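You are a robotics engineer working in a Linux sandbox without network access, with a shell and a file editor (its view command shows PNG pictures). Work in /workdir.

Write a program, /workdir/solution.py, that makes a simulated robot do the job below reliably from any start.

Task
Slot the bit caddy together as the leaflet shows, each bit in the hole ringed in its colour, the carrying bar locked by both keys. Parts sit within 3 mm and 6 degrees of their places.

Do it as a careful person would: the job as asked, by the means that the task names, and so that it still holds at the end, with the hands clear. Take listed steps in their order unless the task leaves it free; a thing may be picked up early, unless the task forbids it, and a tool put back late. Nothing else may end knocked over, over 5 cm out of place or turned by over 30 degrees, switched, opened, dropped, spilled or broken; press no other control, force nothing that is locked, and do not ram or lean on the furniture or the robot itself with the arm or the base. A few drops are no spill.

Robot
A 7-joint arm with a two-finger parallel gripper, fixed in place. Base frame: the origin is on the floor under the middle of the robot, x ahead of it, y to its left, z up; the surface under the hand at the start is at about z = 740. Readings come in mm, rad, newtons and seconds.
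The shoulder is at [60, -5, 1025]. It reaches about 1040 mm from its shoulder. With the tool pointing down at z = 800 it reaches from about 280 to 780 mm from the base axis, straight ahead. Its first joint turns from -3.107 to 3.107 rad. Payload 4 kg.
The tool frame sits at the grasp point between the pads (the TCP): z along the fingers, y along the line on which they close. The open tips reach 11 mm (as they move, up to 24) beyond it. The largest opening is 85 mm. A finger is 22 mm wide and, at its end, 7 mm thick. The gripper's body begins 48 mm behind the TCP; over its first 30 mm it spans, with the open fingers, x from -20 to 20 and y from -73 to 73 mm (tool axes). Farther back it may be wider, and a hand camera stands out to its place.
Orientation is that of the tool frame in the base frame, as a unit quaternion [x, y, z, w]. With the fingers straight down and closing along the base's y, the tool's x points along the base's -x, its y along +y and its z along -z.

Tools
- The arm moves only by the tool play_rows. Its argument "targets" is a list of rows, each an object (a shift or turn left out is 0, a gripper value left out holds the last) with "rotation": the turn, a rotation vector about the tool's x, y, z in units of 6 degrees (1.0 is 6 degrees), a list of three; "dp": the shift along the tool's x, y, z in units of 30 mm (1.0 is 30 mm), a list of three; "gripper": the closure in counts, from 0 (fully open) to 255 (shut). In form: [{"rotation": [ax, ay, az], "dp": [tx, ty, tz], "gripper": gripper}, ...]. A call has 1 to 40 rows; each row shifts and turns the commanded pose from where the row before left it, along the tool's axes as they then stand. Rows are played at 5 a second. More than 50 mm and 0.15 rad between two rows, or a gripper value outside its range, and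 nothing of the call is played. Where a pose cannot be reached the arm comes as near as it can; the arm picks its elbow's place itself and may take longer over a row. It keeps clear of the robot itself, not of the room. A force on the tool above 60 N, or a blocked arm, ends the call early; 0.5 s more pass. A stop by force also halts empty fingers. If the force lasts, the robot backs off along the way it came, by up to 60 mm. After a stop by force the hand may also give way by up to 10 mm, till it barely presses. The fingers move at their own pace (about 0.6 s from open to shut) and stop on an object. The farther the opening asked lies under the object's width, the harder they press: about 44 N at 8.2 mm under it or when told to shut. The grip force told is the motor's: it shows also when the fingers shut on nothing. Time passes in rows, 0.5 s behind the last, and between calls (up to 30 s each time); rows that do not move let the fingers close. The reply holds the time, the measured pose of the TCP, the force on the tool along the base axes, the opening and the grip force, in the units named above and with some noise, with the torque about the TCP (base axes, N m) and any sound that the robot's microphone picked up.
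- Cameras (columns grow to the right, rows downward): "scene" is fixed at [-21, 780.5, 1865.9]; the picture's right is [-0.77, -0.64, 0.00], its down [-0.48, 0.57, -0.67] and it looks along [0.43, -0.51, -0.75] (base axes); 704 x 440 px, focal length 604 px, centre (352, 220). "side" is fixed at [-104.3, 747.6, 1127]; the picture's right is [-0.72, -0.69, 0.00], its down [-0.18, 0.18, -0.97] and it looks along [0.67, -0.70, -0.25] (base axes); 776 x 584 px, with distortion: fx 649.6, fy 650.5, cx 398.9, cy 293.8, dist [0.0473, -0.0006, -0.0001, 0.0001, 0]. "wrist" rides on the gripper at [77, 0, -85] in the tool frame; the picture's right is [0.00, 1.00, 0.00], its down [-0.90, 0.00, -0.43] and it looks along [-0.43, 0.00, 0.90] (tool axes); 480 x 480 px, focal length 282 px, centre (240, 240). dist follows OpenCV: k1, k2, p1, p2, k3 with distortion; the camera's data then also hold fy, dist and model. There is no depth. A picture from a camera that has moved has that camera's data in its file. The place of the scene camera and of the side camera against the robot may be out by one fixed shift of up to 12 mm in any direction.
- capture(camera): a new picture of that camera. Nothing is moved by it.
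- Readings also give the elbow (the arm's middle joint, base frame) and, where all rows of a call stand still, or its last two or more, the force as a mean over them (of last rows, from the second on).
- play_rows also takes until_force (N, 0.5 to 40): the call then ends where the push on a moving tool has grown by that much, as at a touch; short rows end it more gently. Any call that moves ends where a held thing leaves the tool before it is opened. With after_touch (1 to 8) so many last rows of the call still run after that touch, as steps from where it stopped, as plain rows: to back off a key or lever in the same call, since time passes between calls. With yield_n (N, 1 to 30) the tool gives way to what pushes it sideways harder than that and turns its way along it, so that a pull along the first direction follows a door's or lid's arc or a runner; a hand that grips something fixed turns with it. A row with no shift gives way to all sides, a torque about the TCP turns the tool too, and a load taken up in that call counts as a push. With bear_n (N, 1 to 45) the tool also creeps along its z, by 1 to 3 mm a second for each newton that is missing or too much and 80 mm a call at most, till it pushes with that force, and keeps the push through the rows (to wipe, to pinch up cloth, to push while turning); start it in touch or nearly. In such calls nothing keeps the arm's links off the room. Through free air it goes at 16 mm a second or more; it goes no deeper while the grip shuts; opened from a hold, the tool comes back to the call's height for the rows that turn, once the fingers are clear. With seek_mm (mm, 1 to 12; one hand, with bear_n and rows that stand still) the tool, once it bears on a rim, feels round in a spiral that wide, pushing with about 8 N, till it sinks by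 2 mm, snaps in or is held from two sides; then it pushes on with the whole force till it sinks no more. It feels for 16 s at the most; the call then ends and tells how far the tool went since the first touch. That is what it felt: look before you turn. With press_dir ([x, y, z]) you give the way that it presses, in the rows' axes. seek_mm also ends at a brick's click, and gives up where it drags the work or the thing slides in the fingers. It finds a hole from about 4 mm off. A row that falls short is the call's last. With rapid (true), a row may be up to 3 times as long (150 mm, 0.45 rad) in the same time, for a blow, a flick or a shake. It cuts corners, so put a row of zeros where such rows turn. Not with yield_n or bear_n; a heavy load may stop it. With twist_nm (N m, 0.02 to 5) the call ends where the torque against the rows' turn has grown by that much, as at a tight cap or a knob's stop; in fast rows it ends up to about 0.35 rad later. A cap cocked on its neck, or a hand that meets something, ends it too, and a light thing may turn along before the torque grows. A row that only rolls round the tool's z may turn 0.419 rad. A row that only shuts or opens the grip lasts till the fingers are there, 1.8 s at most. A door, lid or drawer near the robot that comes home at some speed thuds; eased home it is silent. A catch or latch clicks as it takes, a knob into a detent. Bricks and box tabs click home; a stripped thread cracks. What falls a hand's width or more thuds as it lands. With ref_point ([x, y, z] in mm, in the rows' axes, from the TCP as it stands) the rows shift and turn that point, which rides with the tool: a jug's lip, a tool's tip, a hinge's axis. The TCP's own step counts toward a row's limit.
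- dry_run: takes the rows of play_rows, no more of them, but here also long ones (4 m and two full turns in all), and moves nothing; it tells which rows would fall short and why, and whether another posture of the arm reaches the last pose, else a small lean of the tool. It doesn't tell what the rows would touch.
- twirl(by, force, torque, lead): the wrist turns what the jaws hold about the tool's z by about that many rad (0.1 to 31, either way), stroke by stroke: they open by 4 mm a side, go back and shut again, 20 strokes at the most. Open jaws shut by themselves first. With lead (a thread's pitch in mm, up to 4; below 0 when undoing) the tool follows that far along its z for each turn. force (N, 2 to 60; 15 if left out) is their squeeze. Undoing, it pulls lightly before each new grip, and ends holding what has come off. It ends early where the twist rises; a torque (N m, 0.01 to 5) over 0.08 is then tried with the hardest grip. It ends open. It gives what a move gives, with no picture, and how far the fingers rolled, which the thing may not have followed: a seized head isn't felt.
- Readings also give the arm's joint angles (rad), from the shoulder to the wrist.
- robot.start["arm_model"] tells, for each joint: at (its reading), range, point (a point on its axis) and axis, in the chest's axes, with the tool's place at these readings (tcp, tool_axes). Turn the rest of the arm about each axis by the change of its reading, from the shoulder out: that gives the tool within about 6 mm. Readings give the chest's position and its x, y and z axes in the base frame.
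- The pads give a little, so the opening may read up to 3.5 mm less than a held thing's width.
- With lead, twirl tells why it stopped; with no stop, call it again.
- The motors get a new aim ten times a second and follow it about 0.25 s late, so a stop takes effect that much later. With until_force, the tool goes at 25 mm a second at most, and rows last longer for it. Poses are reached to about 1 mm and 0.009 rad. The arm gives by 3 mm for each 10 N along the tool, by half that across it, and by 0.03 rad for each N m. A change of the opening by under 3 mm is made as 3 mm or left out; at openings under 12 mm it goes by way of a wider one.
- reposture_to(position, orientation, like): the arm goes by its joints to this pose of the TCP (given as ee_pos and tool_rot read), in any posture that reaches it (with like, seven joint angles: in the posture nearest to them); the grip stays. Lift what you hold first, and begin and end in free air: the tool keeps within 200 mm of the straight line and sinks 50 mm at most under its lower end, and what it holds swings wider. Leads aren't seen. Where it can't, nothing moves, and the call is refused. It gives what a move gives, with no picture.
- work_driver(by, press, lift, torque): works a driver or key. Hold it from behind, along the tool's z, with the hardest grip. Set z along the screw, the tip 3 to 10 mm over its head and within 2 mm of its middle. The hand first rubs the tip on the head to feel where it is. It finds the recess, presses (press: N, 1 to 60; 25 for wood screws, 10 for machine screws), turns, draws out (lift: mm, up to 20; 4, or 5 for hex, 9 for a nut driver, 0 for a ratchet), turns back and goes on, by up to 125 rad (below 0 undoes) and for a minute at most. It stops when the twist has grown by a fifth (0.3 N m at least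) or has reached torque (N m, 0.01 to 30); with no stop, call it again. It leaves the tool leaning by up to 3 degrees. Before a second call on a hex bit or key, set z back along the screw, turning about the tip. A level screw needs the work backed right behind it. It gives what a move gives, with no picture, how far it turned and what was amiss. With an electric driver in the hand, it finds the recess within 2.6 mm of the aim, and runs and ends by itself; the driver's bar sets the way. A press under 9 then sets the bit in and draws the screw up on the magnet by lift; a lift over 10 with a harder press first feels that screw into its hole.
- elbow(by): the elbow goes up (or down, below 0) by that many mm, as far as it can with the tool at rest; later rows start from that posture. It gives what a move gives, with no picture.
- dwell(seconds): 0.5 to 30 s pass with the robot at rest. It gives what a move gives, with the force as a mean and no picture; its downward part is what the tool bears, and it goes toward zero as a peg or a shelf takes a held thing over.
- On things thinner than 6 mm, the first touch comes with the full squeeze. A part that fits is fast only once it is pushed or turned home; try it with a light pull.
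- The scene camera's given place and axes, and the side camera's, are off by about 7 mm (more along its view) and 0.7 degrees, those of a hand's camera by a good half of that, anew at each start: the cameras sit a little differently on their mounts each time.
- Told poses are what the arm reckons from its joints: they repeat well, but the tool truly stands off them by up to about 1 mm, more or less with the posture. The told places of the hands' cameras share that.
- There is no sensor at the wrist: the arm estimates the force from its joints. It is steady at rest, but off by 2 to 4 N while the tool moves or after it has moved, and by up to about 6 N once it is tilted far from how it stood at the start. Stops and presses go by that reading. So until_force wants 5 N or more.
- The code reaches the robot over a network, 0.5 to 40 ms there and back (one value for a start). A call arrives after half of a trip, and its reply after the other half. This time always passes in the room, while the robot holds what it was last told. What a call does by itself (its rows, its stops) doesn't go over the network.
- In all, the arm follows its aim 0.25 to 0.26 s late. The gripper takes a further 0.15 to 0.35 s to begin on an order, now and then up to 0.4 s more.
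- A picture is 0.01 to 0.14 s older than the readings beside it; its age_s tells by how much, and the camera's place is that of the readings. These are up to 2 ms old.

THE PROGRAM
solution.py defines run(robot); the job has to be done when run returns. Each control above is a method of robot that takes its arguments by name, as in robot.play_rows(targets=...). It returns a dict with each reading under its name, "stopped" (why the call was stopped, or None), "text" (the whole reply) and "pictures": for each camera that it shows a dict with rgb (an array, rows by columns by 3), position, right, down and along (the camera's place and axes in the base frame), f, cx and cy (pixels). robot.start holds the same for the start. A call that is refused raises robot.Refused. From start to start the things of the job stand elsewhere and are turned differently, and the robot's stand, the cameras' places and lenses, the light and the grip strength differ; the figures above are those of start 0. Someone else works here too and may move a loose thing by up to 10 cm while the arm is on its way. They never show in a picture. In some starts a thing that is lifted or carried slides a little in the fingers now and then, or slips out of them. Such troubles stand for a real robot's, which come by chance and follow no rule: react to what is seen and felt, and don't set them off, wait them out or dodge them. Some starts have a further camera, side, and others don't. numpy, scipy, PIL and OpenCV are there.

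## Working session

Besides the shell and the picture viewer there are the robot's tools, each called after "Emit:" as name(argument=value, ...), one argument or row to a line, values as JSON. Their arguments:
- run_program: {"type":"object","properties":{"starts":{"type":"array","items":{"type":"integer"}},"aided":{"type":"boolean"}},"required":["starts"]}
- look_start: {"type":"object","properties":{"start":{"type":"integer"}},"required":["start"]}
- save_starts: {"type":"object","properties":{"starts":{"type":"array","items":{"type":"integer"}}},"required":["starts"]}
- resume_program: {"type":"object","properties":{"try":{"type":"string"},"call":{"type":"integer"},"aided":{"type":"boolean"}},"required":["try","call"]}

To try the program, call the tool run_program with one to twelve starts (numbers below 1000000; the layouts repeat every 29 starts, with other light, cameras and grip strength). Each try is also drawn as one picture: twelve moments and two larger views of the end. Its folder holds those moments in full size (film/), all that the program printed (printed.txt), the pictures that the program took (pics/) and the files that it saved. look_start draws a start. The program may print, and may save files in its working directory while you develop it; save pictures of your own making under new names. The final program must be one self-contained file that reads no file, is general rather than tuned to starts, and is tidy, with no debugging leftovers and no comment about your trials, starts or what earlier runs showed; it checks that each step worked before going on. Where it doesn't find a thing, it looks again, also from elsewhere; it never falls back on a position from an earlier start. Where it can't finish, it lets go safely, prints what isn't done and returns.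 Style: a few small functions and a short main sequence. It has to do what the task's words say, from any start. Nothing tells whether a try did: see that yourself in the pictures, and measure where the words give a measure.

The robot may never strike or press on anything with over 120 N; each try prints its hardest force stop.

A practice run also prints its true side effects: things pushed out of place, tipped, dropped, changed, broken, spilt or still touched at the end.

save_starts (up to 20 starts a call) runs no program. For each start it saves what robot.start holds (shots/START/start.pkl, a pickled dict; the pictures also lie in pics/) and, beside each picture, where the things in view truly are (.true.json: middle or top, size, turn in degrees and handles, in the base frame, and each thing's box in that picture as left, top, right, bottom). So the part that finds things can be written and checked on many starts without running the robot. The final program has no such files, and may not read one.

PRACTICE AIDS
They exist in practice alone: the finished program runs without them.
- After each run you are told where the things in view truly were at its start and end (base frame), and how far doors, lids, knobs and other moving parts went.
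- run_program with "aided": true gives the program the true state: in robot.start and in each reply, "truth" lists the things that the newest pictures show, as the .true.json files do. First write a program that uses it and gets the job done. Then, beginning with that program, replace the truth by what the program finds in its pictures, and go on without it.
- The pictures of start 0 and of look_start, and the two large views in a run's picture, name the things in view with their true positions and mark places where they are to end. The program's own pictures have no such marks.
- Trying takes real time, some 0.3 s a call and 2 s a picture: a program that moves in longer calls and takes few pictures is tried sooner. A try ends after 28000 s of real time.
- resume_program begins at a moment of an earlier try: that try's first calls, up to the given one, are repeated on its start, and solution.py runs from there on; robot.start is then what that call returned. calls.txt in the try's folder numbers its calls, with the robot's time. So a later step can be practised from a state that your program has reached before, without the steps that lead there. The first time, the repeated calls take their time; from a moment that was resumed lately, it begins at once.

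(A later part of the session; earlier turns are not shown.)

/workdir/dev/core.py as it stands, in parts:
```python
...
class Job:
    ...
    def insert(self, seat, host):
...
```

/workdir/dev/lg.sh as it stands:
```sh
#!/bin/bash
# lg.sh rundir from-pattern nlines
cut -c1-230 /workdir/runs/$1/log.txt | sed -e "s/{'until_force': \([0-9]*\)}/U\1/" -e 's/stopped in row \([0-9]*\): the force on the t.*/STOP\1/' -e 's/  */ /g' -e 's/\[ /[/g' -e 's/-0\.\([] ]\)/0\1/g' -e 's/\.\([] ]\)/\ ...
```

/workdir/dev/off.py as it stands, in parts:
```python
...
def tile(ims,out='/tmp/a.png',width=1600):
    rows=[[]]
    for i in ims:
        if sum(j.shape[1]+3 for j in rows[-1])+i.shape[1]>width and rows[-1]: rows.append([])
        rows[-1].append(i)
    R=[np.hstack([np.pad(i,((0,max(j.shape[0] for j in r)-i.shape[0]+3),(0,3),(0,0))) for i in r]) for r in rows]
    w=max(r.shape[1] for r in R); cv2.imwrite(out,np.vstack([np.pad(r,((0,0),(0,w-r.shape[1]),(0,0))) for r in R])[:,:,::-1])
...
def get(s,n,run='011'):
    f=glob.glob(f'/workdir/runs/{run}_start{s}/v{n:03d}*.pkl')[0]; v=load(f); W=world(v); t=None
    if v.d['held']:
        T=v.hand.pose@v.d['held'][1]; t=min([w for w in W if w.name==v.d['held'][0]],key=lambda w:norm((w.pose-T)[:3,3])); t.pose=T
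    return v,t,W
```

```bash
cd /workdir && cat src/35_plan.py src/40_job.py dev/hooks.py dev/t2.py dev/off.py
```

```text
# ---------------------------------------------------------------- planning

HOVER = 45      # how far the open hand stands back from a grip
Plan = namedtuple('Plan', 'cost grip spin seat')


def clearance(things, hands, opening, load=None):
    """The least gap between the things and the hand at these poses, with the points of a load in it."""
    points = hand_shape(round(opening)).skin
    points = apply(np.array(hands), points if load is None else np.vstack([points, load])).reshape(-1, 3)
    gap, low, high = 99, points.min(0) - 15, points.max(0) + 15
    for thing in things:
        corners = apply(thing.pose, thing.shape.corners)
        least, most = corners.min(0), corners.max(0)
        if (least < high).all() and (most > low).all():
            near = ((points > least - 15) & (points < most + 15)).all(1)
            gap = min(gap, thing.distance(points[near]).min(initial=99))
    return gap


def crowding(arm, things, grip, hand, seat):
    """How awkward it is to come to a pose with the open hand and to leave it with the part, or the reverse."""
    hover, drawn = backed(hand, HOVER), moved(hand, -(seat.depth + 5) * seat.way)
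    gap = clearance(things, [hand], grip.width)
    if gap > .8:
        gap = min(gap, clearance(things, [hand, backed(hand, 20), hover, moved(hover, 50 * UP)], grip.opening),
                  clearance(things, [drawn, moved(drawn, 40 * UP)], grip.width))
    return max(arm.strain(T) for T in (hand, hover, drawn)) + (6 / gap ** 1.5 if gap > .8 else np.inf)


def tilt_cost(hand):
    return 12 * hand[2, 1] ** 2 + (1 + hand[2, 2]) ** 2 if hand[2, 2] < -.2 else np.inf


def lying_seats(arm, things, bit):
    """Free places on the mat to lay a bit down on, turned so that it is easy to stand up from there."""
    things, radius = [thing for thing in things if thing is not bit], bit.shape.radius
    lying = pose((0, 0, radius), (0, 90 - np.degrees((radius - SHANK) / HEAD), 0)) @ pose(-HEAD * UP)
    grip, seats = Grip(backed(hand_at((0, 0, 80), 0, 60), 21), 2 * radius + 24, 2 * radius, 0), []
    for u, v, yaw in product(range(-135, 136, 15), range(-430, -169, 20), range(0, 360, 30)):
        place = at(u, v, MAT, yaw) @ lying
        body = apply(place, bit.shape.corners)
        room = min(*(MAT_SIZE - abs(body[:, :2]).max(0)), *(t.distance(body + 20 * UP * (t.shape is BENCH)).min() for t in things))
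        if room > 12:
            seats.append(Seat(place, -UP, 0, 5 + 60 / room + arm.strain(place @ grip.hand)))
    seats = [seat._replace(cost=seat.cost + crowding(arm, things, grip, seat.pose @ grip.hand, seat))
             for seat in sorted(seats, key=lambda seat: seat.cost)[:150]]
    return sorted(seats, key=lambda seat: seat.cost)[:16]


def best_plan(arm, things, part, grips, seats):
    """The easiest way to take a part to one of the seats."""
    things = [thing for thing in things if thing is not part]
    order, queue = count(), []

    def offer(cost, *stage):
        if cost < 40:
            heappush(queue, (cost, next(order), stage))

    @lru_cache(None)
    def best_seat(i):
        best = (np.inf, None)
        for seat, spin in product(seats, part.spins):
            seat = seat._replace(pose=seat.pose @ at(yaw=spin))
            hand = seat.pose @ grips[i].hand
            cost = seat.cost + tilt_cost(hand)
            if cost + arm.strain(hand) < best[0] and seat.way @ (hand - seat.pose)[:3, 3] < 50:
                best = min(best, (cost + crowding(arm, things, grips[i], hand, seat), seat), key=lambda b: b[0])
        return best

    for (i, grip), spin in product(enumerate(grips), part.spins):
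        hand = part.pose @ at(yaw=spin) @ grip.hand
        if hand[2, 2] < -.6:
            cost = grip.cost + tilt_cost(hand)
            offer(cost + arm.strain(hand), i, spin, cost, hand)
    while queue:
        total, _, (i, spin, cost, hand) = heappop(queue)
        if hand is not None:
            offer(cost + crowding(arm, things, grips[i], hand, Seat(part.pose)), i, spin, cost, None)
        elif cost is not None:
            offer(total + best_seat(i)[0], i, spin, None, None)
        else:
            return Plan(total, grips[i], spin, best_seat(i)[1])
    return Plan(np.inf, None, None, None)


# ---------------------------------------------------------------- the job

LOOKOUTS = ((-50, -470), (120, -420), (-50, -250), (130, -210), (20, -20), (-40, 180), (110, 250), (0, 420))


class Job:
    def __init__(self, robot):
        self.arm, self.parts = Arm(robot), kit_parts()
        self.bench, self.plate, self.block = Thing('bench', BENCH), Thing('plate', PLATE), Thing('block', BLOCK, None)
        self.held, self.in_hand, self.white = None, None, None

    def things(self, but=None):
        return [thing for thing in (self.bench, self.plate, self.block, *self.parts)
                if thing.pose is not None and thing is not but]

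    def look(self):
        view = self.arm.look()
        if self.held:
            self.held.pose = self.arm.pose @ self.in_hand
        return view

    def travel(self, goal, opening=None):
        """Moves to a pose by way of the lowest height that clears everything."""
        arm, load = self.arm, self.held and apply(self.in_hand, self.held.shape.skin)
        for height in np.arange(max(arm.aim[2, 3], goal[2, 3]), 400, 15):
            first, second = (moved(T, (height - T[2, 3]) * UP) for T in (arm.aim, goal))
            if all(clearance(self.things(self.held), [arm.drawn_in(T)], arm.width if opening is None else opening, load) > 10
                   for T in [first] + arm.between(first, second, 15)):
                break
        if not arm.go(first, second, goal, step=30 if self.held else 45, opening=opening):
            raise Trouble('the arm was stopped on its way')
        arm.trim()

    def find_plate(self):
        arm = self.arm
        arm.unwind()
        score, place = spot_plate(arm.robot.start['pictures']['scene'], 776)
        arm.rebase(place)
        arm.go(eye_at((20, 0, 320)), opening=0)
        score, place = spot_plate(arm.robot.capture(camera='wrist')['pictures']['wrist'], 776)
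        arm.rebase(arm.base @ place)

    def calibrate(self):
        """Finds the plate exactly, by sight and touch, and with it how the camera sits on the hand."""
        arm, views = self.arm, []
        for eye in (eye_at((0, -90, 250), -90, 0), eye_at((30, -70, 270)), eye_at((30, 70, 270)),
                    eye_at((0, 90, 250), 90, 0), eye_at((60, 0, 170), 0, 0)):
            arm.go(eye)
            views.append(arm.look())
        arm.go(hand_at((-55, 0, 45)))
        arm.go(hand_at((-55, 0, 5)), step=2, until_force=6)
        start = at(z=arm.pose[2, 3] - reach_of_tips(0))
        arm.go(hand_at((-55, 0, 60)))

        def put(x):
            arm.mount = pose(x[:3], x[3:6])
            self.plate.pose = start @ at(x[6], x[7], 0, x[8])
            for view, slack in zip(views, x[9:].reshape(-1, 6)):
                view.camera = view.told @ arm.mount @ pose(slack[:3], slack[3:])
        spread = [6] * 3 + [.6] * 3 + [10, 10, 3] + ([.3] * 3 + [.04] * 3) * len(views)
        support = adjust(views, self.plate, [], put, spread, (16, 10, 6, 3, 2, 2))
        bare = views[1].pixels(apply(self.plate.pose, box((-60, 0, 60), range(-90, 91, 10), (0,))))
        self.white = tones_of(np.median(views[1].colours(bare), axis=0))
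        arm.rebase(self.plate.pose)
        self.plate.pose = np.eye(4)
        return support

    def survey(self):
        views = []
        for place in LOOKOUTS:
            self.travel(eye_at((*place, 290)), 0)
            views.append(self.look())
        return views

    def measure(self, part, views, scale):
        tilt = 1 if part.name in BITS else .1
        spread = scale * np.array([1, 1, .3 + .7 * tilt, tilt, tilt, 1 - tilt])
        support = fit(views, part, self.things(), spread, part.shape.corners.mean(0))
        log('  measured', part.name, round(support, 2), vec(part.pose))
        if support < .45:
            raise Trouble(f'the {part.name} is not where it was')

    def pick(self, part, planner):
        """Looks at a part from both sides of its grip and from behind it, and takes it."""
        arm, views, plan = self.arm, [], planner()
        for side in (25, -25):
            for back in range(HOVER + 20, 200, 20):
                hand = backed(part.pose @ at(yaw=plan.spin) @ plan.grip.hand, back) @ at(v=side)
                if clearance(self.things(), [hand, hand @ at(v=-2 * side)], plan.grip.opening) > 12:
                    break
            self.travel(hand, plan.grip.opening)
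            views.append(self.look())
        self.measure(part, views, 2)
        plan = planner()
        part.pose = part.pose @ at(yaw=plan.spin)
        self.travel(backed(part.pose @ plan.grip.hand, HOVER), plan.grip.opening)
        self.measure(part, views + [self.look()], .7)
        hand = part.pose @ plan.grip.hand
        if not arm.go(backed(hand, 30), hand, step=5, until_force=8):
            raise Trouble(f'the fingers met something at the {part.name}')
        arm.grip(0)
        if abs(arm.width - plan.grip.width + 1) > 3:
            raise Trouble(f'the fingers missed the {part.name}')
        miss = inv(arm.pose) @ hand
        self.held, self.in_hand = part, pose(miss[:3, 3] * (1, 0, 1), turn_of(miss) * (0, 1, 0)) @ inv(plan.grip.hand)
        arm.go(moved(arm.aim, 32 * UP), step=8)
        return plan

    def check_grip(self, views):
        """Measures how the held part sits in the fingers."""
        part, hand, before = self.held, self.arm.pose, self.in_hand

        def put(x):
            part.pose = hand @ pose((x[0], 0, x[1]), (0, x[2], 0)) @ before
        support = adjust(views, part, self.things(), put, (.5, .5, .5), (4, 2, 1.5, 1.5))
        log('  in hand', round(support, 2), vec(inv(hand) @ part.pose @ inv(before)))
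        if part.name in BITS:
            self.in_hand = inv(hand) @ part.pose
        part.pose = hand @ self.in_hand

    def insert(self, seat, host):
        arm, part = self.arm, self.held
        hover = moved(host.pose @ seat.pose @ inv(self.in_hand), -(seat.depth + 12) * seat.way)
        self.travel(at(yaw=seat.twist) @ hover)
        if seat.twist:
            arm.go(hover, step=4)
        if arm.width < 4:
            raise Trouble(f'the {part.name} slipped out')
        view, before = self.look(), host.pose
        support = fit([view], host, self.things(), (.7, .7, 0, 0, 0, .2))
        log('  host', round(support, 2), vec(inv(before) @ host.pose))
        self.check_grip([view])
        goal = host.pose @ seat.pose
        host.pose = before
        if not seat.depth:
            arm.go(moved(goal, -2 * UP) @ inv(self.in_hand), step=1.5, until_force=5); left = 0
        elif part.name == 'bar':
            self.press_in(moved(goal, -245 * seat.way), seat.way, 16.5)
            arm.go(moved(arm.aim, 195 * seat.way), step=5, until_force=10)
            left = self.press_in(goal, seat.way, 37.5, 0)
        else:
            left = self.press_in(goal, seat.way, seat.depth)
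        log('  left', round(left, 1))
        return goal

    def press_in(self, goal, way, depth, beyond=4, spread=.6):
        """Pushes the held part to its goal, feeling for the opening if it meets the rim."""
        arm, seat = self.arm, goal @ inv(self.in_hand)
        offsets = np.array(list(product(np.arange(-3, 3.1, .2), repeat=2))) @ np.linalg.svd([way])[2][1:]
        belief = 1 / (1 + (norm(offsets, axis=1) / spread) ** 2) ** 2
        for _ in range(14):
            aim = offsets[belief.argmax()]
            arm.go(moved(seat, aim - way * (depth + 4)), step=10)
            arm.trim()
            arm.go(moved(seat, aim - way * (depth - 5)), step=1.5, until_force=7)
            miss = (arm.pose - seat)[:3, 3]
            if -miss @ way < depth - 3:
                arm.go(moved(seat, aim + beyond * way), step=3, until_force=12)
                return -(arm.pose - seat)[:3, 3] @ way
            for tried, doubt in ((miss - way * (miss @ way), .9), (aim, .3)):
                belief *= 1 - doubt * np.exp(-(norm(offsets - tried, axis=1) / .6) ** 4)
        raise Trouble(f'the {self.held.name} does not go in')

    def let_go(self, opening):
        arm, part = self.arm, self.held
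        part.pose, self.held = arm.pose @ self.in_hand, None
        arm.grip(opening)
        arm.go(backed(arm.aim, HOVER), step=15)


# ================= development hooks =================
import pickle, time, traceback
np.set_printoptions(suppress=True, linewidth=220)
LOG = open('log.txt', 'w', buffering=1)
def log(*a): print(*a, file=LOG)
def fmt(T): return f"{T[:3, 3].round(1)}"
def vec(T): return np.r_[T[:3, 3], turn_of(T)].round(2)
STATE = {'n': 0, 'tag': '', 'truth': {}, 'job': None}
_play = Arm.play
def play(self, poses, opening=None, **o):
    ok = _play(self, poses, opening, **o); r = self.reply; e = self.pose @ inv(poses[-1])
    log(f" {r['time']:.1f} n{len(poses)} {fmt(self.pose)} e{(self.pose - poses[-1])[:3, 3].round(1)}{turn_of(e).round(1)} F{np.round(self.base[:3,:3] @ r['wrist_force'], 0)} w{r['width']}",
        f"q{np.round(r['joint angles'][4:], 1)}" if len(poses) > 8 and not o else '', o or '', (r['stopped'] or '')[:(38 if 'as was asked' in (r['stopped'] or '') else 200)], r.get('sound') or '')
    note_truth(self, r.get('truth'))
    return ok
def note_truth(arm, truth):
    job = STATE['job']; STATE['last'] = truth or STATE.get('last')
    if not job or job.white is None: return
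    for t in truth or []:
        c = np.array(t['centre'], float); seen = STATE['truth'].setdefault(t['name'], [])
        if not any(norm(c - o) < 2.5 for o in seen):
            p = apply(arm.base, c); held = job.held and norm(p - arm.pose[:3, 3]) < 90 and job.held.name.split()[-1] in t['name']
            if held: log('   T held', t['name'], apply(inv(arm.pose), p).round(1), t['tilt'])
            else:
                if STATE['tag'] not in ('cal', 'survey'): log('   T NEW', t['name'], p.round(), t['yaw'], t['tilt'])
                seen.append(c)
Arm.play = play
_look = Arm.look
def look(self):
    cap = self.robot.capture
    box_ = {}
    class R:
        def capture(s, camera): box_['r'] = cap(camera=camera); return box_['r']
    robot, self.robot = self.robot, R()
    try: v = _look(self)
    finally: self.robot = robot
    STATE['n'] += 1; job = STATE['job']; truth = box_['r'].get('truth')
    name = f"v{STATE['n']:03d}_{STATE['tag']}"
    pickle.dump({'pic': box_['r']['pictures']['wrist'], 'hand': self.pose, 'w': self.width, 'base': self.base, 'mount': self.mount, 'truth': truth,
                 'things': [(t.name, t.pose) for t in job.things()] if job else [], 'held': job and job.held and (job.held.name, job.in_hand)}, open(name + '.pkl', 'wb'))
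    log('  look', name); note_truth(self, truth)
    return v
Arm.look = look
_init = Job.__init__
def init(self, robot): _init(self, robot); STATE['job'] = self
Job.__init__ = init

NOM=[at(-55,370,MAT),at(-55,425,MAT),at(133,0,MAT,90),at(70,310,MAT,90),at(130,310,MAT,90),at(-55,209,MAT),at(-55,262,MAT),at(-55,315,MAT)]+[None]*8+[at(-133,0,-14,90),at(-105,-250,MAT),at(-105,-320,MAT)]
TR={}
def true_bit(job,b,views):
    L=[t for t in STATE['last'] if t['name'].startswith(b.name)] or TR.get(b.name)
    if not L: return
    t=L[0]; c=apply(job.arm.base,np.array(t['centre'],float)); b.pose=at(*(c-43.5*UP))
    if t['tilt']>10:
        s=spot_bit(views,job.white,b,job.things(),c+np.mgrid[-48:49:3,-48:49:3,-24:30:3].reshape(3,-1).T)
        log('spot',b.name,round(s,2),(apply(b.pose,43.5*UP)-c).round(1),b.pose[:3,2].round(2))
def attempt(job, part, grips, seats, host):
    arm = job.arm; STATE['tag'] = part.name.split()[0]; log('=====', part.name)
    def planner():
        plan = best_plan(arm, job.things(), part, grips, [s._replace(pose=host.pose @ s.pose) for s in seats])
        if part.name in BITS and part.pose[2, 2] < .9 and plan.cost > 9:
            plan = min(plan, best_plan(arm, job.things(), part, grips, lying_seats(arm, job.things(), part)), key=lambda p: p.cost)
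        if not plan.grip: raise Trouble('no plan')
        log('  plan', round(plan.cost, 1), 'w', plan.grip.width, vec(plan.grip.hand)[:3], plan.grip.hand[:3, 2].round(2), 'src', arm.split(part.pose @ at(yaw=plan.spin) @ plan.grip.hand).round(), 'dst', arm.split(plan.seat.pose @ plan.grip.hand).round(), plan.seat.depth)
        return plan
    try:
        plan = job.pick(part, planner)
        job.check_grip([job.look()])
        goal = job.insert(plan.seat._replace(pose=inv(host.pose) @ plan.seat.pose), host)
    except Trouble as e:
        log('TROUBLE', part.name, e); print('TROUBLE', part.name, e); job.look(); arm.robot.capture(camera='scene')
        if job.held and arm.width > 4:
            arm.go(moved(arm.aim, 30 * UP)); job.travel(hand_at((-100, 440, 60))); job.let_go(60); part.pose = None; return
        if job.held: part.pose = None
        job.held = None; arm.grip(arm.width + 8 if arm.opening == 0 else arm.opening); arm.go(backed(arm.aim, 50), step=15); job.look()
        return
    job.let_go(plan.grip.opening); part.pose = goal
    s = fit([job.look()], part, job.things(), (1, 1, 1, .3, .3, .3)); log('  done', round(s, 2), vec(inv(goal) @ part.pose))
    if part.name != 'bar': part.pose = goal
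    return True
def run(robot):
    job = Job(robot); arm = job.arm; STATE['tag'] = 'cal'
    job.find_plate(); log('support', job.calibrate(), vec(inv(arm.base)), vec(arm.mount))
    STATE['tag'] = 'survey'; views = []
    for place in LOOKOUTS:
        job.travel(eye_at((*place, 290)), 0); views.append(job.look())
        for t in STATE['last']: TR[t['name'].split()[0]] = [t]
    job.block.pose = at(30, -310, MAT); log('block', fit(views, job.block, job.things(), (2, 2, .3, 0, 0, 1)), vec(job.block.pose))
    for p, T in zip(job.parts, NOM): p.pose = T
    bits = job.parts[8:16]
    for b in bits: true_bit(job, b, views)
    try:
        for b in sorted(bits, key=lambda b: -b.pose[2, 2]):
            for k in range(3):
                if b.pose is not None and b.pose[2, 2] < .9:
                    free = [h for h in BLOCK_HOLES if all(o.pose is None or o.pose[2, 2] < .9 or norm((o.pose[:3, 3] - apply(job.block.pose, h))[:2]) > 10 for o in bits)]
                    if not attempt(job, b, side_grips(b), [Seat(pose(h), -UP, 24) for h in free], job.block) and k: break
        for p in job.parts:
            if p.pose is None or p.pose[2, 2] < .9: continue
            if not attempt(job, p, p.grips, p.seats, job.plate) and p.pose is not None:
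                L = [t for t in STATE['last'] if p.name.split()[-1] in t['name']]
                C = [(apply(arm.base, np.array(t['centre'], float)), t) for t in L]
                C = [(c, t) for c, t in C if all(o is p or o.pose is None or o.name != p.name or norm((o.pose[:3, 3] - c)[:2]) > 10 for o in job.parts) and t['tilt'] < 10]
                if C:
                    c, t = min(C, key=lambda x: norm(x[0] - p.pose[:3, 3])); p.pose = at(c[0], c[1], p.pose[2, 3], t['yaw'] + turn_of(arm.base)[2]); log('retry at', vec(p.pose))
                    attempt(job, p, p.grips, p.seats, job.plate)
    except Exception: log(traceback.format_exc()); print('crash')
import sys; sys.path.insert(0,'/workdir/dev')
from core import *
import pickle,glob,time
np.set_printoptions(suppress=True, linewidth=220)
def vec(T): return np.r_[T[:3, 3], turn_of(T)].round(2)
def load(f,base=None,mount=None):
    d=pickle.load(open(glob.glob(f+'*.pkl')[0] if not f.endswith('pkl') else f,'rb'))
    if 'hand' in d:
        b=d['base'] if base is None else base; hand=b@inv(d['base'])@d['hand']
    else:
        b=base; T=np.eye(4); T[:3,:3]=d['R']; T[:3,3]=d['p']; hand=b@T
    v=View(d['pic'],hand,d.get('w',85)); v.told=b@v.told; v.camera=v.told@(d['mount'] if mount is None else mount); v.d=d
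    return v
def calib(views,shape=None):
    plate=Thing('plate',shape or PLATE); out={}
    def put(x):
        out['m']=pose(x[:3],x[3:6]); plate.pose=at(x[6],x[7],0,x[8]); out['x']=x
        for view,slack in zip(views,x[9:].reshape(-1,6)): view.camera=view.told@out['m']@pose(slack[:3],slack[3:])
    s=adjust(views,plate,[],put,[6]*3+[.6]*3+[10,10,3]+([.3]*3+[.04]*3)*len(views),(16,10,6,3,2,2))
    return s,plate.pose,out['m'],out['x'][9:].reshape(-1,6)
def draw(v,things,others=(),scale=3,crop=None,gamma=.7,pad=25):
    im=cv2.resize((255*((v.rgb-10)/255)**gamma).astype(np.uint8),None,fx=scale,fy=scale,interpolation=cv2.INTER_CUBIC); allp=[]
    for t in things:
        P,n=v.outline(t,others); px=v.pixels(apply(t.pose,P)); allp.append(px)
        if not len(P): continue
        f,ok=v.match(px,n,2); good=ok&(abs(((f-px)*n).sum(1))<.8)
        for (x,y),g in zip(px,good): cv2.circle(im,(int((x+.5)*scale),int((y+.5)*scale)),1,(0,255,255) if g else (255,0,255),-1)
    allp=np.vstack(allp)
    if crop is None and len(allp): lo=np.clip(allp.min(0)-pad,0,480).astype(int); hi=np.clip(allp.max(0)+pad,0,480).astype(int); crop=(*lo,*hi)
    if crop: im=im[int(crop[1]*scale):int(crop[3]*scale),int(crop[0]*scale):int(crop[2]*scale)]
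    return im[::-1,::-1]
def tile(ims,out='/tmp/a.png',width=1600):
    rows=[[]]
    for i in ims:
        if sum(j.shape[1]+3 for j in rows[-1])+i.shape[1]>width and rows[-1]: rows.append([])
        rows[-1].append(i)
    R=[np.hstack([np.pad(i,((0,max(j.shape[0] for j in r)-i.shape[0]+3),(0,3),(0,0))) for i in r]) for r in rows]
    w=max(r.shape[1] for r in R); cv2.imwrite(out,np.vstack([np.pad(r,((0,0),(0,w-r.shape[1]),(0,0))) for r in R])[:,:,::-1])
SH={'gab':GABLE,'tra':TENONED_RAIL,'ten':TENONED_RAIL,'rai':SIDE_RAIL,'sid':SIDE_RAIL,'div':DIVIDER,'bar':BAR,'key':KEY,'pla':PLATE,'ben':BENCH,'blo':BLOCK}
def world(v): return [Thing(n,SH.get(n[:3]) if n.split()[0] not in BITS else BitShape(BITS[n.split()[0]][0]),p) for n,p in v.d['things']]
def get10(n):
    D='/workdir/runs/010_start0/'; base,M=pickle.load(open(D+'cal.pk','rb')); f=glob.glob(D+f'v{n:03d}*.pkl')[0]
    v=load(f,base,M); W=world(v); t=[w for w in W if w.name==f.split('_')[-2]][0]
    if v.d['held']: t.pose=v.hand.pose@v.d['held'][1]
    return v,t,W
def get(s,n,run='011'):
    f=glob.glob(f'/workdir/runs/{run}_start{s}/v{n:03d}*.pkl')[0]; v=load(f); W=world(v); t=None
    if v.d['held']:
        T=v.hand.pose@v.d['held'][1]; t=min([w for w in W if w.name==v.d['held'][0]],key=lambda w:norm((w.pose-T)[:3,3])); t.pose=T
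    return v,t,W
```

View /workdir/start0/pics/000_scene.png

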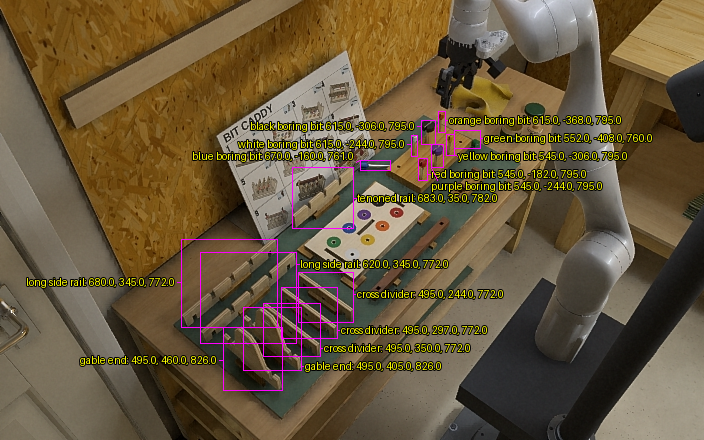

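```bash
cd /workdir && cat > /tmp/t.py <<'E'
import sys; sys.path.insert(0,'/workdir/dev')
from off import *
ims=[]
for n in range(6,14):
    v,t,W=get(168,n); ims.append((255*((v.rgb-10)/255)**.8).astype(np.uint8)[::-1,::-1])
tile(ims,width=1940)
E
rm -f /tmp/a.png; python /tmp/t.py; ls runs/011_start168 | head -30; ls runs
```

```text
calls.txt
film
film.png
log.txt
pics
printed.txt
solution.py
v001_cal.pkl
v002_cal.pkl
v003_cal.pkl
v004_cal.pkl
v005_cal.pkl
v006_survey.pkl
v007_survey.pkl
v008_survey.pkl
v009_survey.pkl
v010_survey.pkl
v011_survey.pkl
v012_survey.pkl
v013_survey.pkl
v014_purple.pkl
v015_purple.pkl
v016_purple.pkl
v017_purple.pkl
v018_purple.pkl
v019_purple.pkl
v020_green.pkl
v021_green.pkl
v022_green.pkl
v023_green.pkl
002_start1
004_start0
005_start0
006_start0
007_start0
008_start1
008_start10
008_start12
008_start13
008_start15
008_start17
008_start19
008_start2
008_start21
008_start23
008_start3
008_start7
009_start0
010_start0
011_start104
011_start135
011_start137
011_start168
011_start170
011_start186
011_start198
011_start205
011_start218
011_start61
011_start71
011_start94
```

View /tmp/a.png

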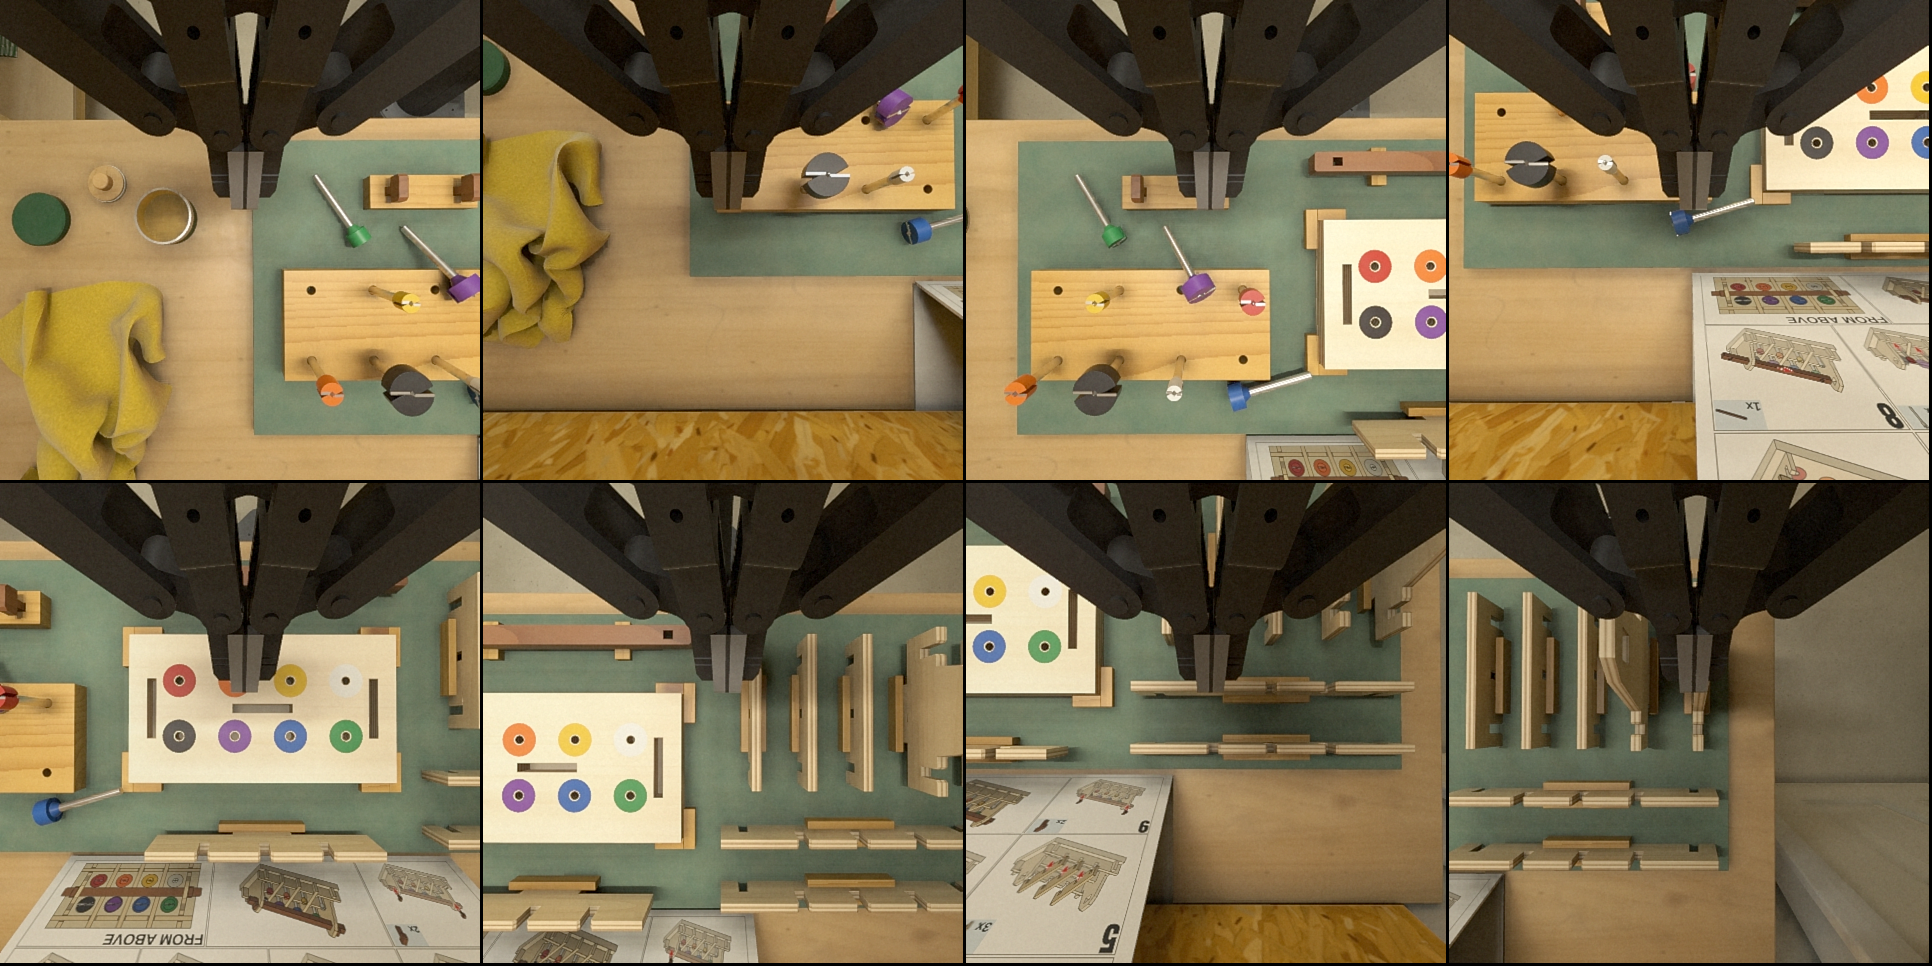

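```bash
cd /workdir && cat dev/held.py dev/pk.sh; python dev/held.py runs/011_start61 runs/011_start94 runs/011_start104 | cut -c1-150 | head -90
```

```text
import sys; sys.path.insert(0,'/workdir/dev')
from off import *
import re
def centre(t): return (t.shape.corners.min(0)+t.shape.corners.max(0))/2
for D in sys.argv[1:]:
    line=D.split('start')[1]+':'
    for f in sorted(glob.glob(D+'/v*.pkl')):
        d=pickle.load(open(f,'rb'))
        if not d['held'] or not d['truth']: continue
        n,ih=d['held']
        if n in('bar','key'): continue
        sh=BitShape(BITS[n][0]) if n in BITS else SH[n[:3]]; c=apply(d['hand']@ih,centre(Thing(n,sh)))
        L=[(apply(d['base'],np.array(t['centre'],float)),t) for t in d['truth'] if (n if n in BITS else n.split()[-1]) in t['name']]
        if not L: continue
        p,t=min(L,key=lambda x:norm(x[0]-c)); e=(p-c)@d['hand'][:3,:3]; tilt=np.degrees(np.arccos((d['hand']@ih)[2,2]))
        if norm(e)>2.6 or abs(t['tilt']-tilt)>1.6: line+=f" {f.split('/')[-1][1:8]}{e.round().astype(int).tolist()}t{t['tilt']-tilt:.0f}".replace(', ',',')
    print(line)
#!/bin/bash
# pk.sh run nth-section : peck positions
/workdir/dev/lg.sh $1 . 100000 | awk -v want="$2" -v nth="${3:-1}" '/=====/{on=0; if($2==want){c++; if(c==nth) on=1}} on&&/plan|host|in hand|left|done|TROUBLE/{print substr($0,1,130)} on&&/ U7 /{match($0,/\[[^]]*\]/); printf "%s",substr($0,RSTART,RLENGTH)}'
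61: 018_pur[1,2,-2]t-0 039_bla[1,0,-2]t2 040_bla[1,1,-1]t2 074_sid[1,0,6]t-0
94: 023_bla[-1,0,-3]t1 065_sid[-1,0,17]t-0 066_sid[-2,0,16]t1 067_sid[-2,0,16]t-0 096_pur[-1,-1,-1]t2
104: 017_pur[1,-1,0]t7 018_pur[1,-1,0]t8 019_pur[1,0,-4]t13 023_blu[4,0,-3]t-0 024_blu[3,1,-3]t0 035_gre[2,0,-5]t2 036_gre[2,0,-4]t2 045_bla[2,1,-4]t3
```

```bash
cd /workdir && cat dev/lg.sh; for s in 61 94 104; do echo == $s; grep -n "T held" runs/011_start$s/log.txt | awk '{print $4,$5,$6,$7,$8,$9,$10,$11,$12}' | awk '{k=$1$2; if(k!=p) printf "\n%s %s:", $1,$2; p=k; printf " %s", $(NF-1)}' | grep -E "long side|yellow" | cut -c1-260; done; grep -n -A28 "===== yellow" runs/011_start104/log.txt | cut -c1-170 | head -50
```

```text
#!/bin/bash
# lg.sh rundir from-pattern nlines
cut -c1-230 /workdir/runs/$1/log.txt | sed -e "s/{'until_force': \([0-9]*\)}/U\1/" -e 's/stopped in row \([0-9]*\): the force on the t.*/STOP\1/' -e 's/  */ /g' -e 's/\[ /[/g' -e 's/-0\.\([] ]\)/0\1/g' -e 's/\.\([] ]\)/\1/g' | awk -v p="$2" '$0~p{f=1} f' | head -${3:-50}
== 61
long side: 24.6] 24.6] 30.1] 30.1] 29.8] 30.1] 29.6] 23.1] 23.1] 23.1] 23.1] 22.7] 22.6] ]
yellow boring: 53.1] 53.1] 53.8] 53.8] 53.2] 53.7] 53.7]
== 94
long side: 22.8] 22.8] 22.6] 22.6] 22.2] 22.9] 23.1] 23.1] 22.5] 22.6] 22.2] 22.2] 22.6] 22.2] 22.6] ] 22.5] ] 22.1] 22.2] 22.3] 22.4] 22.6] 22.4] 22.4] 22.2] 22.7] 22.7] 22.2] 22.9] 22.6] 38.5] 38.5] ] ] ] 37.9] 37.7] 37.9] 38.5] 38.5] 38.2] ] 37.4] 38.3] 38.
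yellow boring: 52.3] 52.3] 52.7] 52.7] 52.2] ] 52.8]
== 104
long side: 21.5] 21.5] 24.4] 24.4] 23.9] 23.8] 24.2] 22.1] 22.1] 25.6] 25.6] 25.8] 25.9] 25.6]
yellow boring: ] ] 57.7] 57.7] ] 57.8] 57.7]
761:===== yellow
762-  plan 0.2 w 15.0 [ 0.    0.   96.47] [ 0.  0. -1.] src [  -4. -342.   73.    0.   -0.    0.  -39.] dst [-28.  28.  76.   0.  -0.   0.  -5.] 20
763- 670.8 n13 [  -3.3 -366.8  137.5] e[ 0.6 -0.2 -0.2][-0.   0.3  0.1] F[-1. -0.  0.] w26.4 q[0.2 1.5 0.6]   
764-  look v135_yellow
765- 672.6 n6 [  -3.5 -316.4  137.9] e[0.4 0.2 0.2][-0.1  0.   0.2] F[-2. -1.  1.] w26.4    
766-  look v136_yellow
767-  measured yellow 0.7 [  -4.72 -340.51  -23.15    0.24    0.68    0.  ]
768-  plan 0.2 w 15.0 [ 0.    0.   96.47] [ 0.  0. -1.] src [  -4. -341.   73.    0.    1.    0.  -39.] dst [-28.  28.  76.   0.  -0.   0.  -5.] 20
769- 675.0 n5 [  -2.2 -341.3  118. ] e[ 0.8 -0.2 -0.3][ 0.1 -0.2  0.2] F[-2. -0. -0.] w26.4    
770-  look v137_yellow
771-  measured yellow 0.74 [  -5.1  -340.54  -23.55    0.15    0.92    0.  ]
772- 678.4 n12 [  -3.3 -341.3   72.8] e[ 0.2 -0.5 -0.1][-0.2 -0.2  0.1] F[-1.  0. -1.] w26.4  {'until_force': 8}  
773- 679.7 n2 [  -3.3 -341.3   73.1] e[ 0.3 -0.5  0.2][-0.1 -0.1  0. ] F[-1.  0. -1.] w14.7    
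774- 681.0 n4 [  -3.1 -340.4  105.7] e[0.4 0.4 0.8][-0.1 -0.1  0. ] F[-1. -0.  0.] w14.7    
775-   T held yellow boring bit [ 0.  -0.1 57. ] 0
776-  look v138_yellow
777-   T held yellow boring bit [ 0.  -0.1 57. ] 0
778-  in hand 0.69 [-0.02  0.    0.01  0.    0.11 -0.  ]
779- 686.9 n25 [-27.7  28.6 108.4] e[-0.   0.6 -0.3][-0.   0.2  0.1] F[-1. -1. -2.] w14.7 q[ 0.2  1.  -0.1]   
780-   T held yellow boring bit [-0.1  0.5 57.7] 1
781-  look v139_yellow
782-   T held yellow boring bit [-0.1  0.5 57.7] 1
783-  host 0.87 [-0.62 -0.03  0.    0.    0.   -0.08]
784-  in hand 0.5 [ 0.09  0.   -0.04  0.    0.26 -0.  ]
785- 687.9 n1 [-28.6  28.4  99.7] e[-0.3  0.4 -0.9][-0.  -0.   0.1] F[-2. -1. -1.] w14.7    
786-   T held yellow boring bit [ 0.1  1.  57. ] 1
787- 689.6 n6 [-28.7  28.1  91.5] e[-0.3  0.1 -0.1][-0.  -0.   0.1] F[-0.  0. -0.] w14.7  {'until_force': 7}  
788-   T held yellow boring bit [ 0.2  0.6 57.8] 1
789- 691.8 n7 [-27.4  28.   81.4] e[ 1.  -0.   8.8][-0.  -0.   0.1] F[-1.  0. -1.] w14.7  {'until_force': 12} stopped in row 7: the force on the too 
```

```bash
cd /workdir && dev/lg.sh 011_start94 "v060_side" 60 | grep -v "T held.* [0-9]$XX" | head -0; dev/lg.sh 011_start94 "v063_side" 24 | cut -c1-150;  dev/lg.sh 011_start61 "v072_side" 18 | cut -c1-150; dev/lg.sh 011_start104 "===== side" 26 | cut -c1-150
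```

```text
 look v063_side
 measured side rail 0.86 [129.42 310.28 -23.76 0 -0.13 90 ]
 plan 0.6 w 9 [0 0 43] [0.17 0 -0.98] src [129 310 19 10 0 90 19] dst [56 0 43 -10 0 -90 -12] 20
 346.4 n5 [130 302.4 62.9] e[0.7 0 -0.6][0 0 -0.1] F[0 0 -2] w20.4 
 look v064_side
 measured side rail 0.9 [129.43 310.34 -23.8 0.04 -0.15 89.99]
 349.4 n10 [128.9 310.2 18.4] e[-0.5 0 -0.8][-0.1 0.2 -0.1] F[0 -1 -1] w20.4 U8 
 350.8 n2 [129.6 310.2 18.4] e[0.2 0 -0.8][-0.1 0.1 0.3] F[0 1 -1] w9.3 
 352.1 n4 [129.4 309.9 51.2] e[0 -0.4 0 ][-0.1 0 0.3] F[0 1 -3] w8.7 
 T held long side rail [-4.8 -0.3 38.5] 0
 look v065_side
 T held long side rail [-4.8 -0.3 38.5] 0
 in hand 0.36 [0.2 0 -0.1 0 -0.11 0 ]
 360.6 n38 [56.1 0.7 73.9] e[0.1 0.7 -0.3][0 0.1 0.1] F[-1 2 -2] w8.7 q[0.3 0.9 -1.7] 
 T held long side rail [-5.8 0.5 38 ] 1
 look v066_side
 T held long side rail [-5.8 0.5 38 ] 1
 host 0.98 [-0.46 -0.7 0 0 0 0.02]
 in hand 0.42 [-0.27 0 0.11 0 -0.19 0 ]
 361.6 n1 [56.6 0.6 66.8] e[1 1.3 0.6][0 0.1 0.2] F[-1 4 -1] w8.7 
 T held long side rail [-5.1 0.3 38 ] 1
 363.5 n7 [56.5 1.1 59.9] e[1 1.8 2.7][-0.4 -0.1 0.1] F[-1 4 2] w8.7 U7 
 T held long side rail [-6.3 0.4 37.9] 0
 364.2 n1 [56.1 0.6 65.6] e[0.6 1.2 -0.6][0.2 0 0 ] F[-1 3 -4] w8.7 
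 look v072_side
 measured side rail 0.87 [71.01 308.86 -23.77 -0.04 0.04 89.88]
 380.0 n11 [71 308.6 19.3] e[0 -0.3 0.1][0 0 0] F[0 0 1] w20.1 U8 
 381.3 n2 [71.1 308.8 20.3] e[0 -0.1 1.1][0 0 0] F[-1 0 0] w8.8 
 382.6 n4 [70.8 309.1 52.4] e[-0.2 0.2 1.2][0.1 -0.1 0 ] F[-1 0 -3] w8.8 
 T held long side rail [1.4 0.2 24.6] 0
 look v073_side
 T held long side rail [1.4 0.2 24.6] 0
 in hand 0.35 [-0.01 0 0.05 0 0.23 0 ]
 391.2 n35 [-55.1 0.1 77.9] e[0.9 0 1.8][0 0.4 -0.1] F[-2 0 -2] w8.8 q[-0.6 1 -0.9] 
 T held long side rail [1.1 -0.3 30.1] 0
 look v074_side
 T held long side rail [1.1 -0.3 30.1] 0
 host 0.93 [0.45 0.6 0 0 0 0.04]
 in hand 0.54 [0.57 0 -0.04 0 0.4 0 ]
 392.2 n1 [-55.2 0.5 69.6] e[0.4 -0.2 1.5][0 0.2 -0.1] F[-2 1 1] w9.2 
 T held long side rail [0.7 -1 29.8] 0
 394.1 n7 [-54.5 1.9 60.9] e[1.1 1.2 1.8][-0.4 0.1 -0.1] F[-3 2 3] w9.2 U7 
===== side rail
 plan 0.6 w 9 [0 0 43] [0 0 -1] src [70 310 19 0 0 90 23] dst [-56 0 43 0 0 -90 -8] 20
 426.8 n29 [95 309.8 84 ] e[0 -0.2 0 ][-0.1 0.1 0.2] F[-1 0 0] w20.4 q[0.4 1.3 1 ] 
 look v081_side
 428.5 n6 [45.1 310.2 84.3] e[0.1 0.2 0.3][-0.1 0 0.1] F[0 0 0] w20.4 
 look v082_side
 measured side rail 0.82 [68.95 310.45 -24.01 0.03 0.11 89.86]
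 plan 0.6 w 9 [0 0 43] [0 0 -1] src [69 310 19 0 0 90 23] dst [-56 0 43 0 0 -90 -8] 20
 430.6 n5 [69.4 310.5 64.7] e[0.3 0 0.7][0 -0.2 -0.3] F[-1 0 2] w20.4 
 look v083_side
 measured side rail 0.73 [69.15 310.5 -23.97 0.05 0.14 89.94]
 433.8 n11 [68.9 310.8 18.6] e[-0.4 0.2 -0.4][0 -0.2 -0.4] F[-2 0 0] w20.4 U8 
 435.3 n2 [69.4 310.7 18.6] e[0.1 0.2 -0.4][0.2 0.2 0.2] F[-1 0 1] w8.7 
 436.7 n4 [69.1 310.6 51.2] e[-0.1 0 0.2][0.2 0.1 0.2] F[0 -1 -1] w8.7 
 T held long side rail [-0.8 -0.1 21.5] 0
 look v084_side
 T held long side rail [-0.8 -0.1 21.5] 0
 in hand 0.48 [-0.12 0 -0.1 0 0.34 0 ]
 444.6 n35 [-56.3 -0.3 75.1] e[-0.3 -0.2 0.5][0 0.2 0.1] F[-2 0 0] w8.7 q[-0.2 0.8 -1.2] 
 T held long side rail [-0.9 0.6 24.4] 0
 look v085_side
 T held long side rail [-0.9 0.6 24.4] 0
 host 0.83 [-0.12 0.14 0 0 0 -0.15]
 in hand 0.17 [-0.22 0 0.51 0 0.22 0 ]
 445.6 n1 [-56.4 -0.3 66.6] e[-0.2 -0.4 0 ][-0.1 0.3 0.2] F[0 0 0] w8.7 
 T held long side rail [-0.9 0.5 23.9] 0
```

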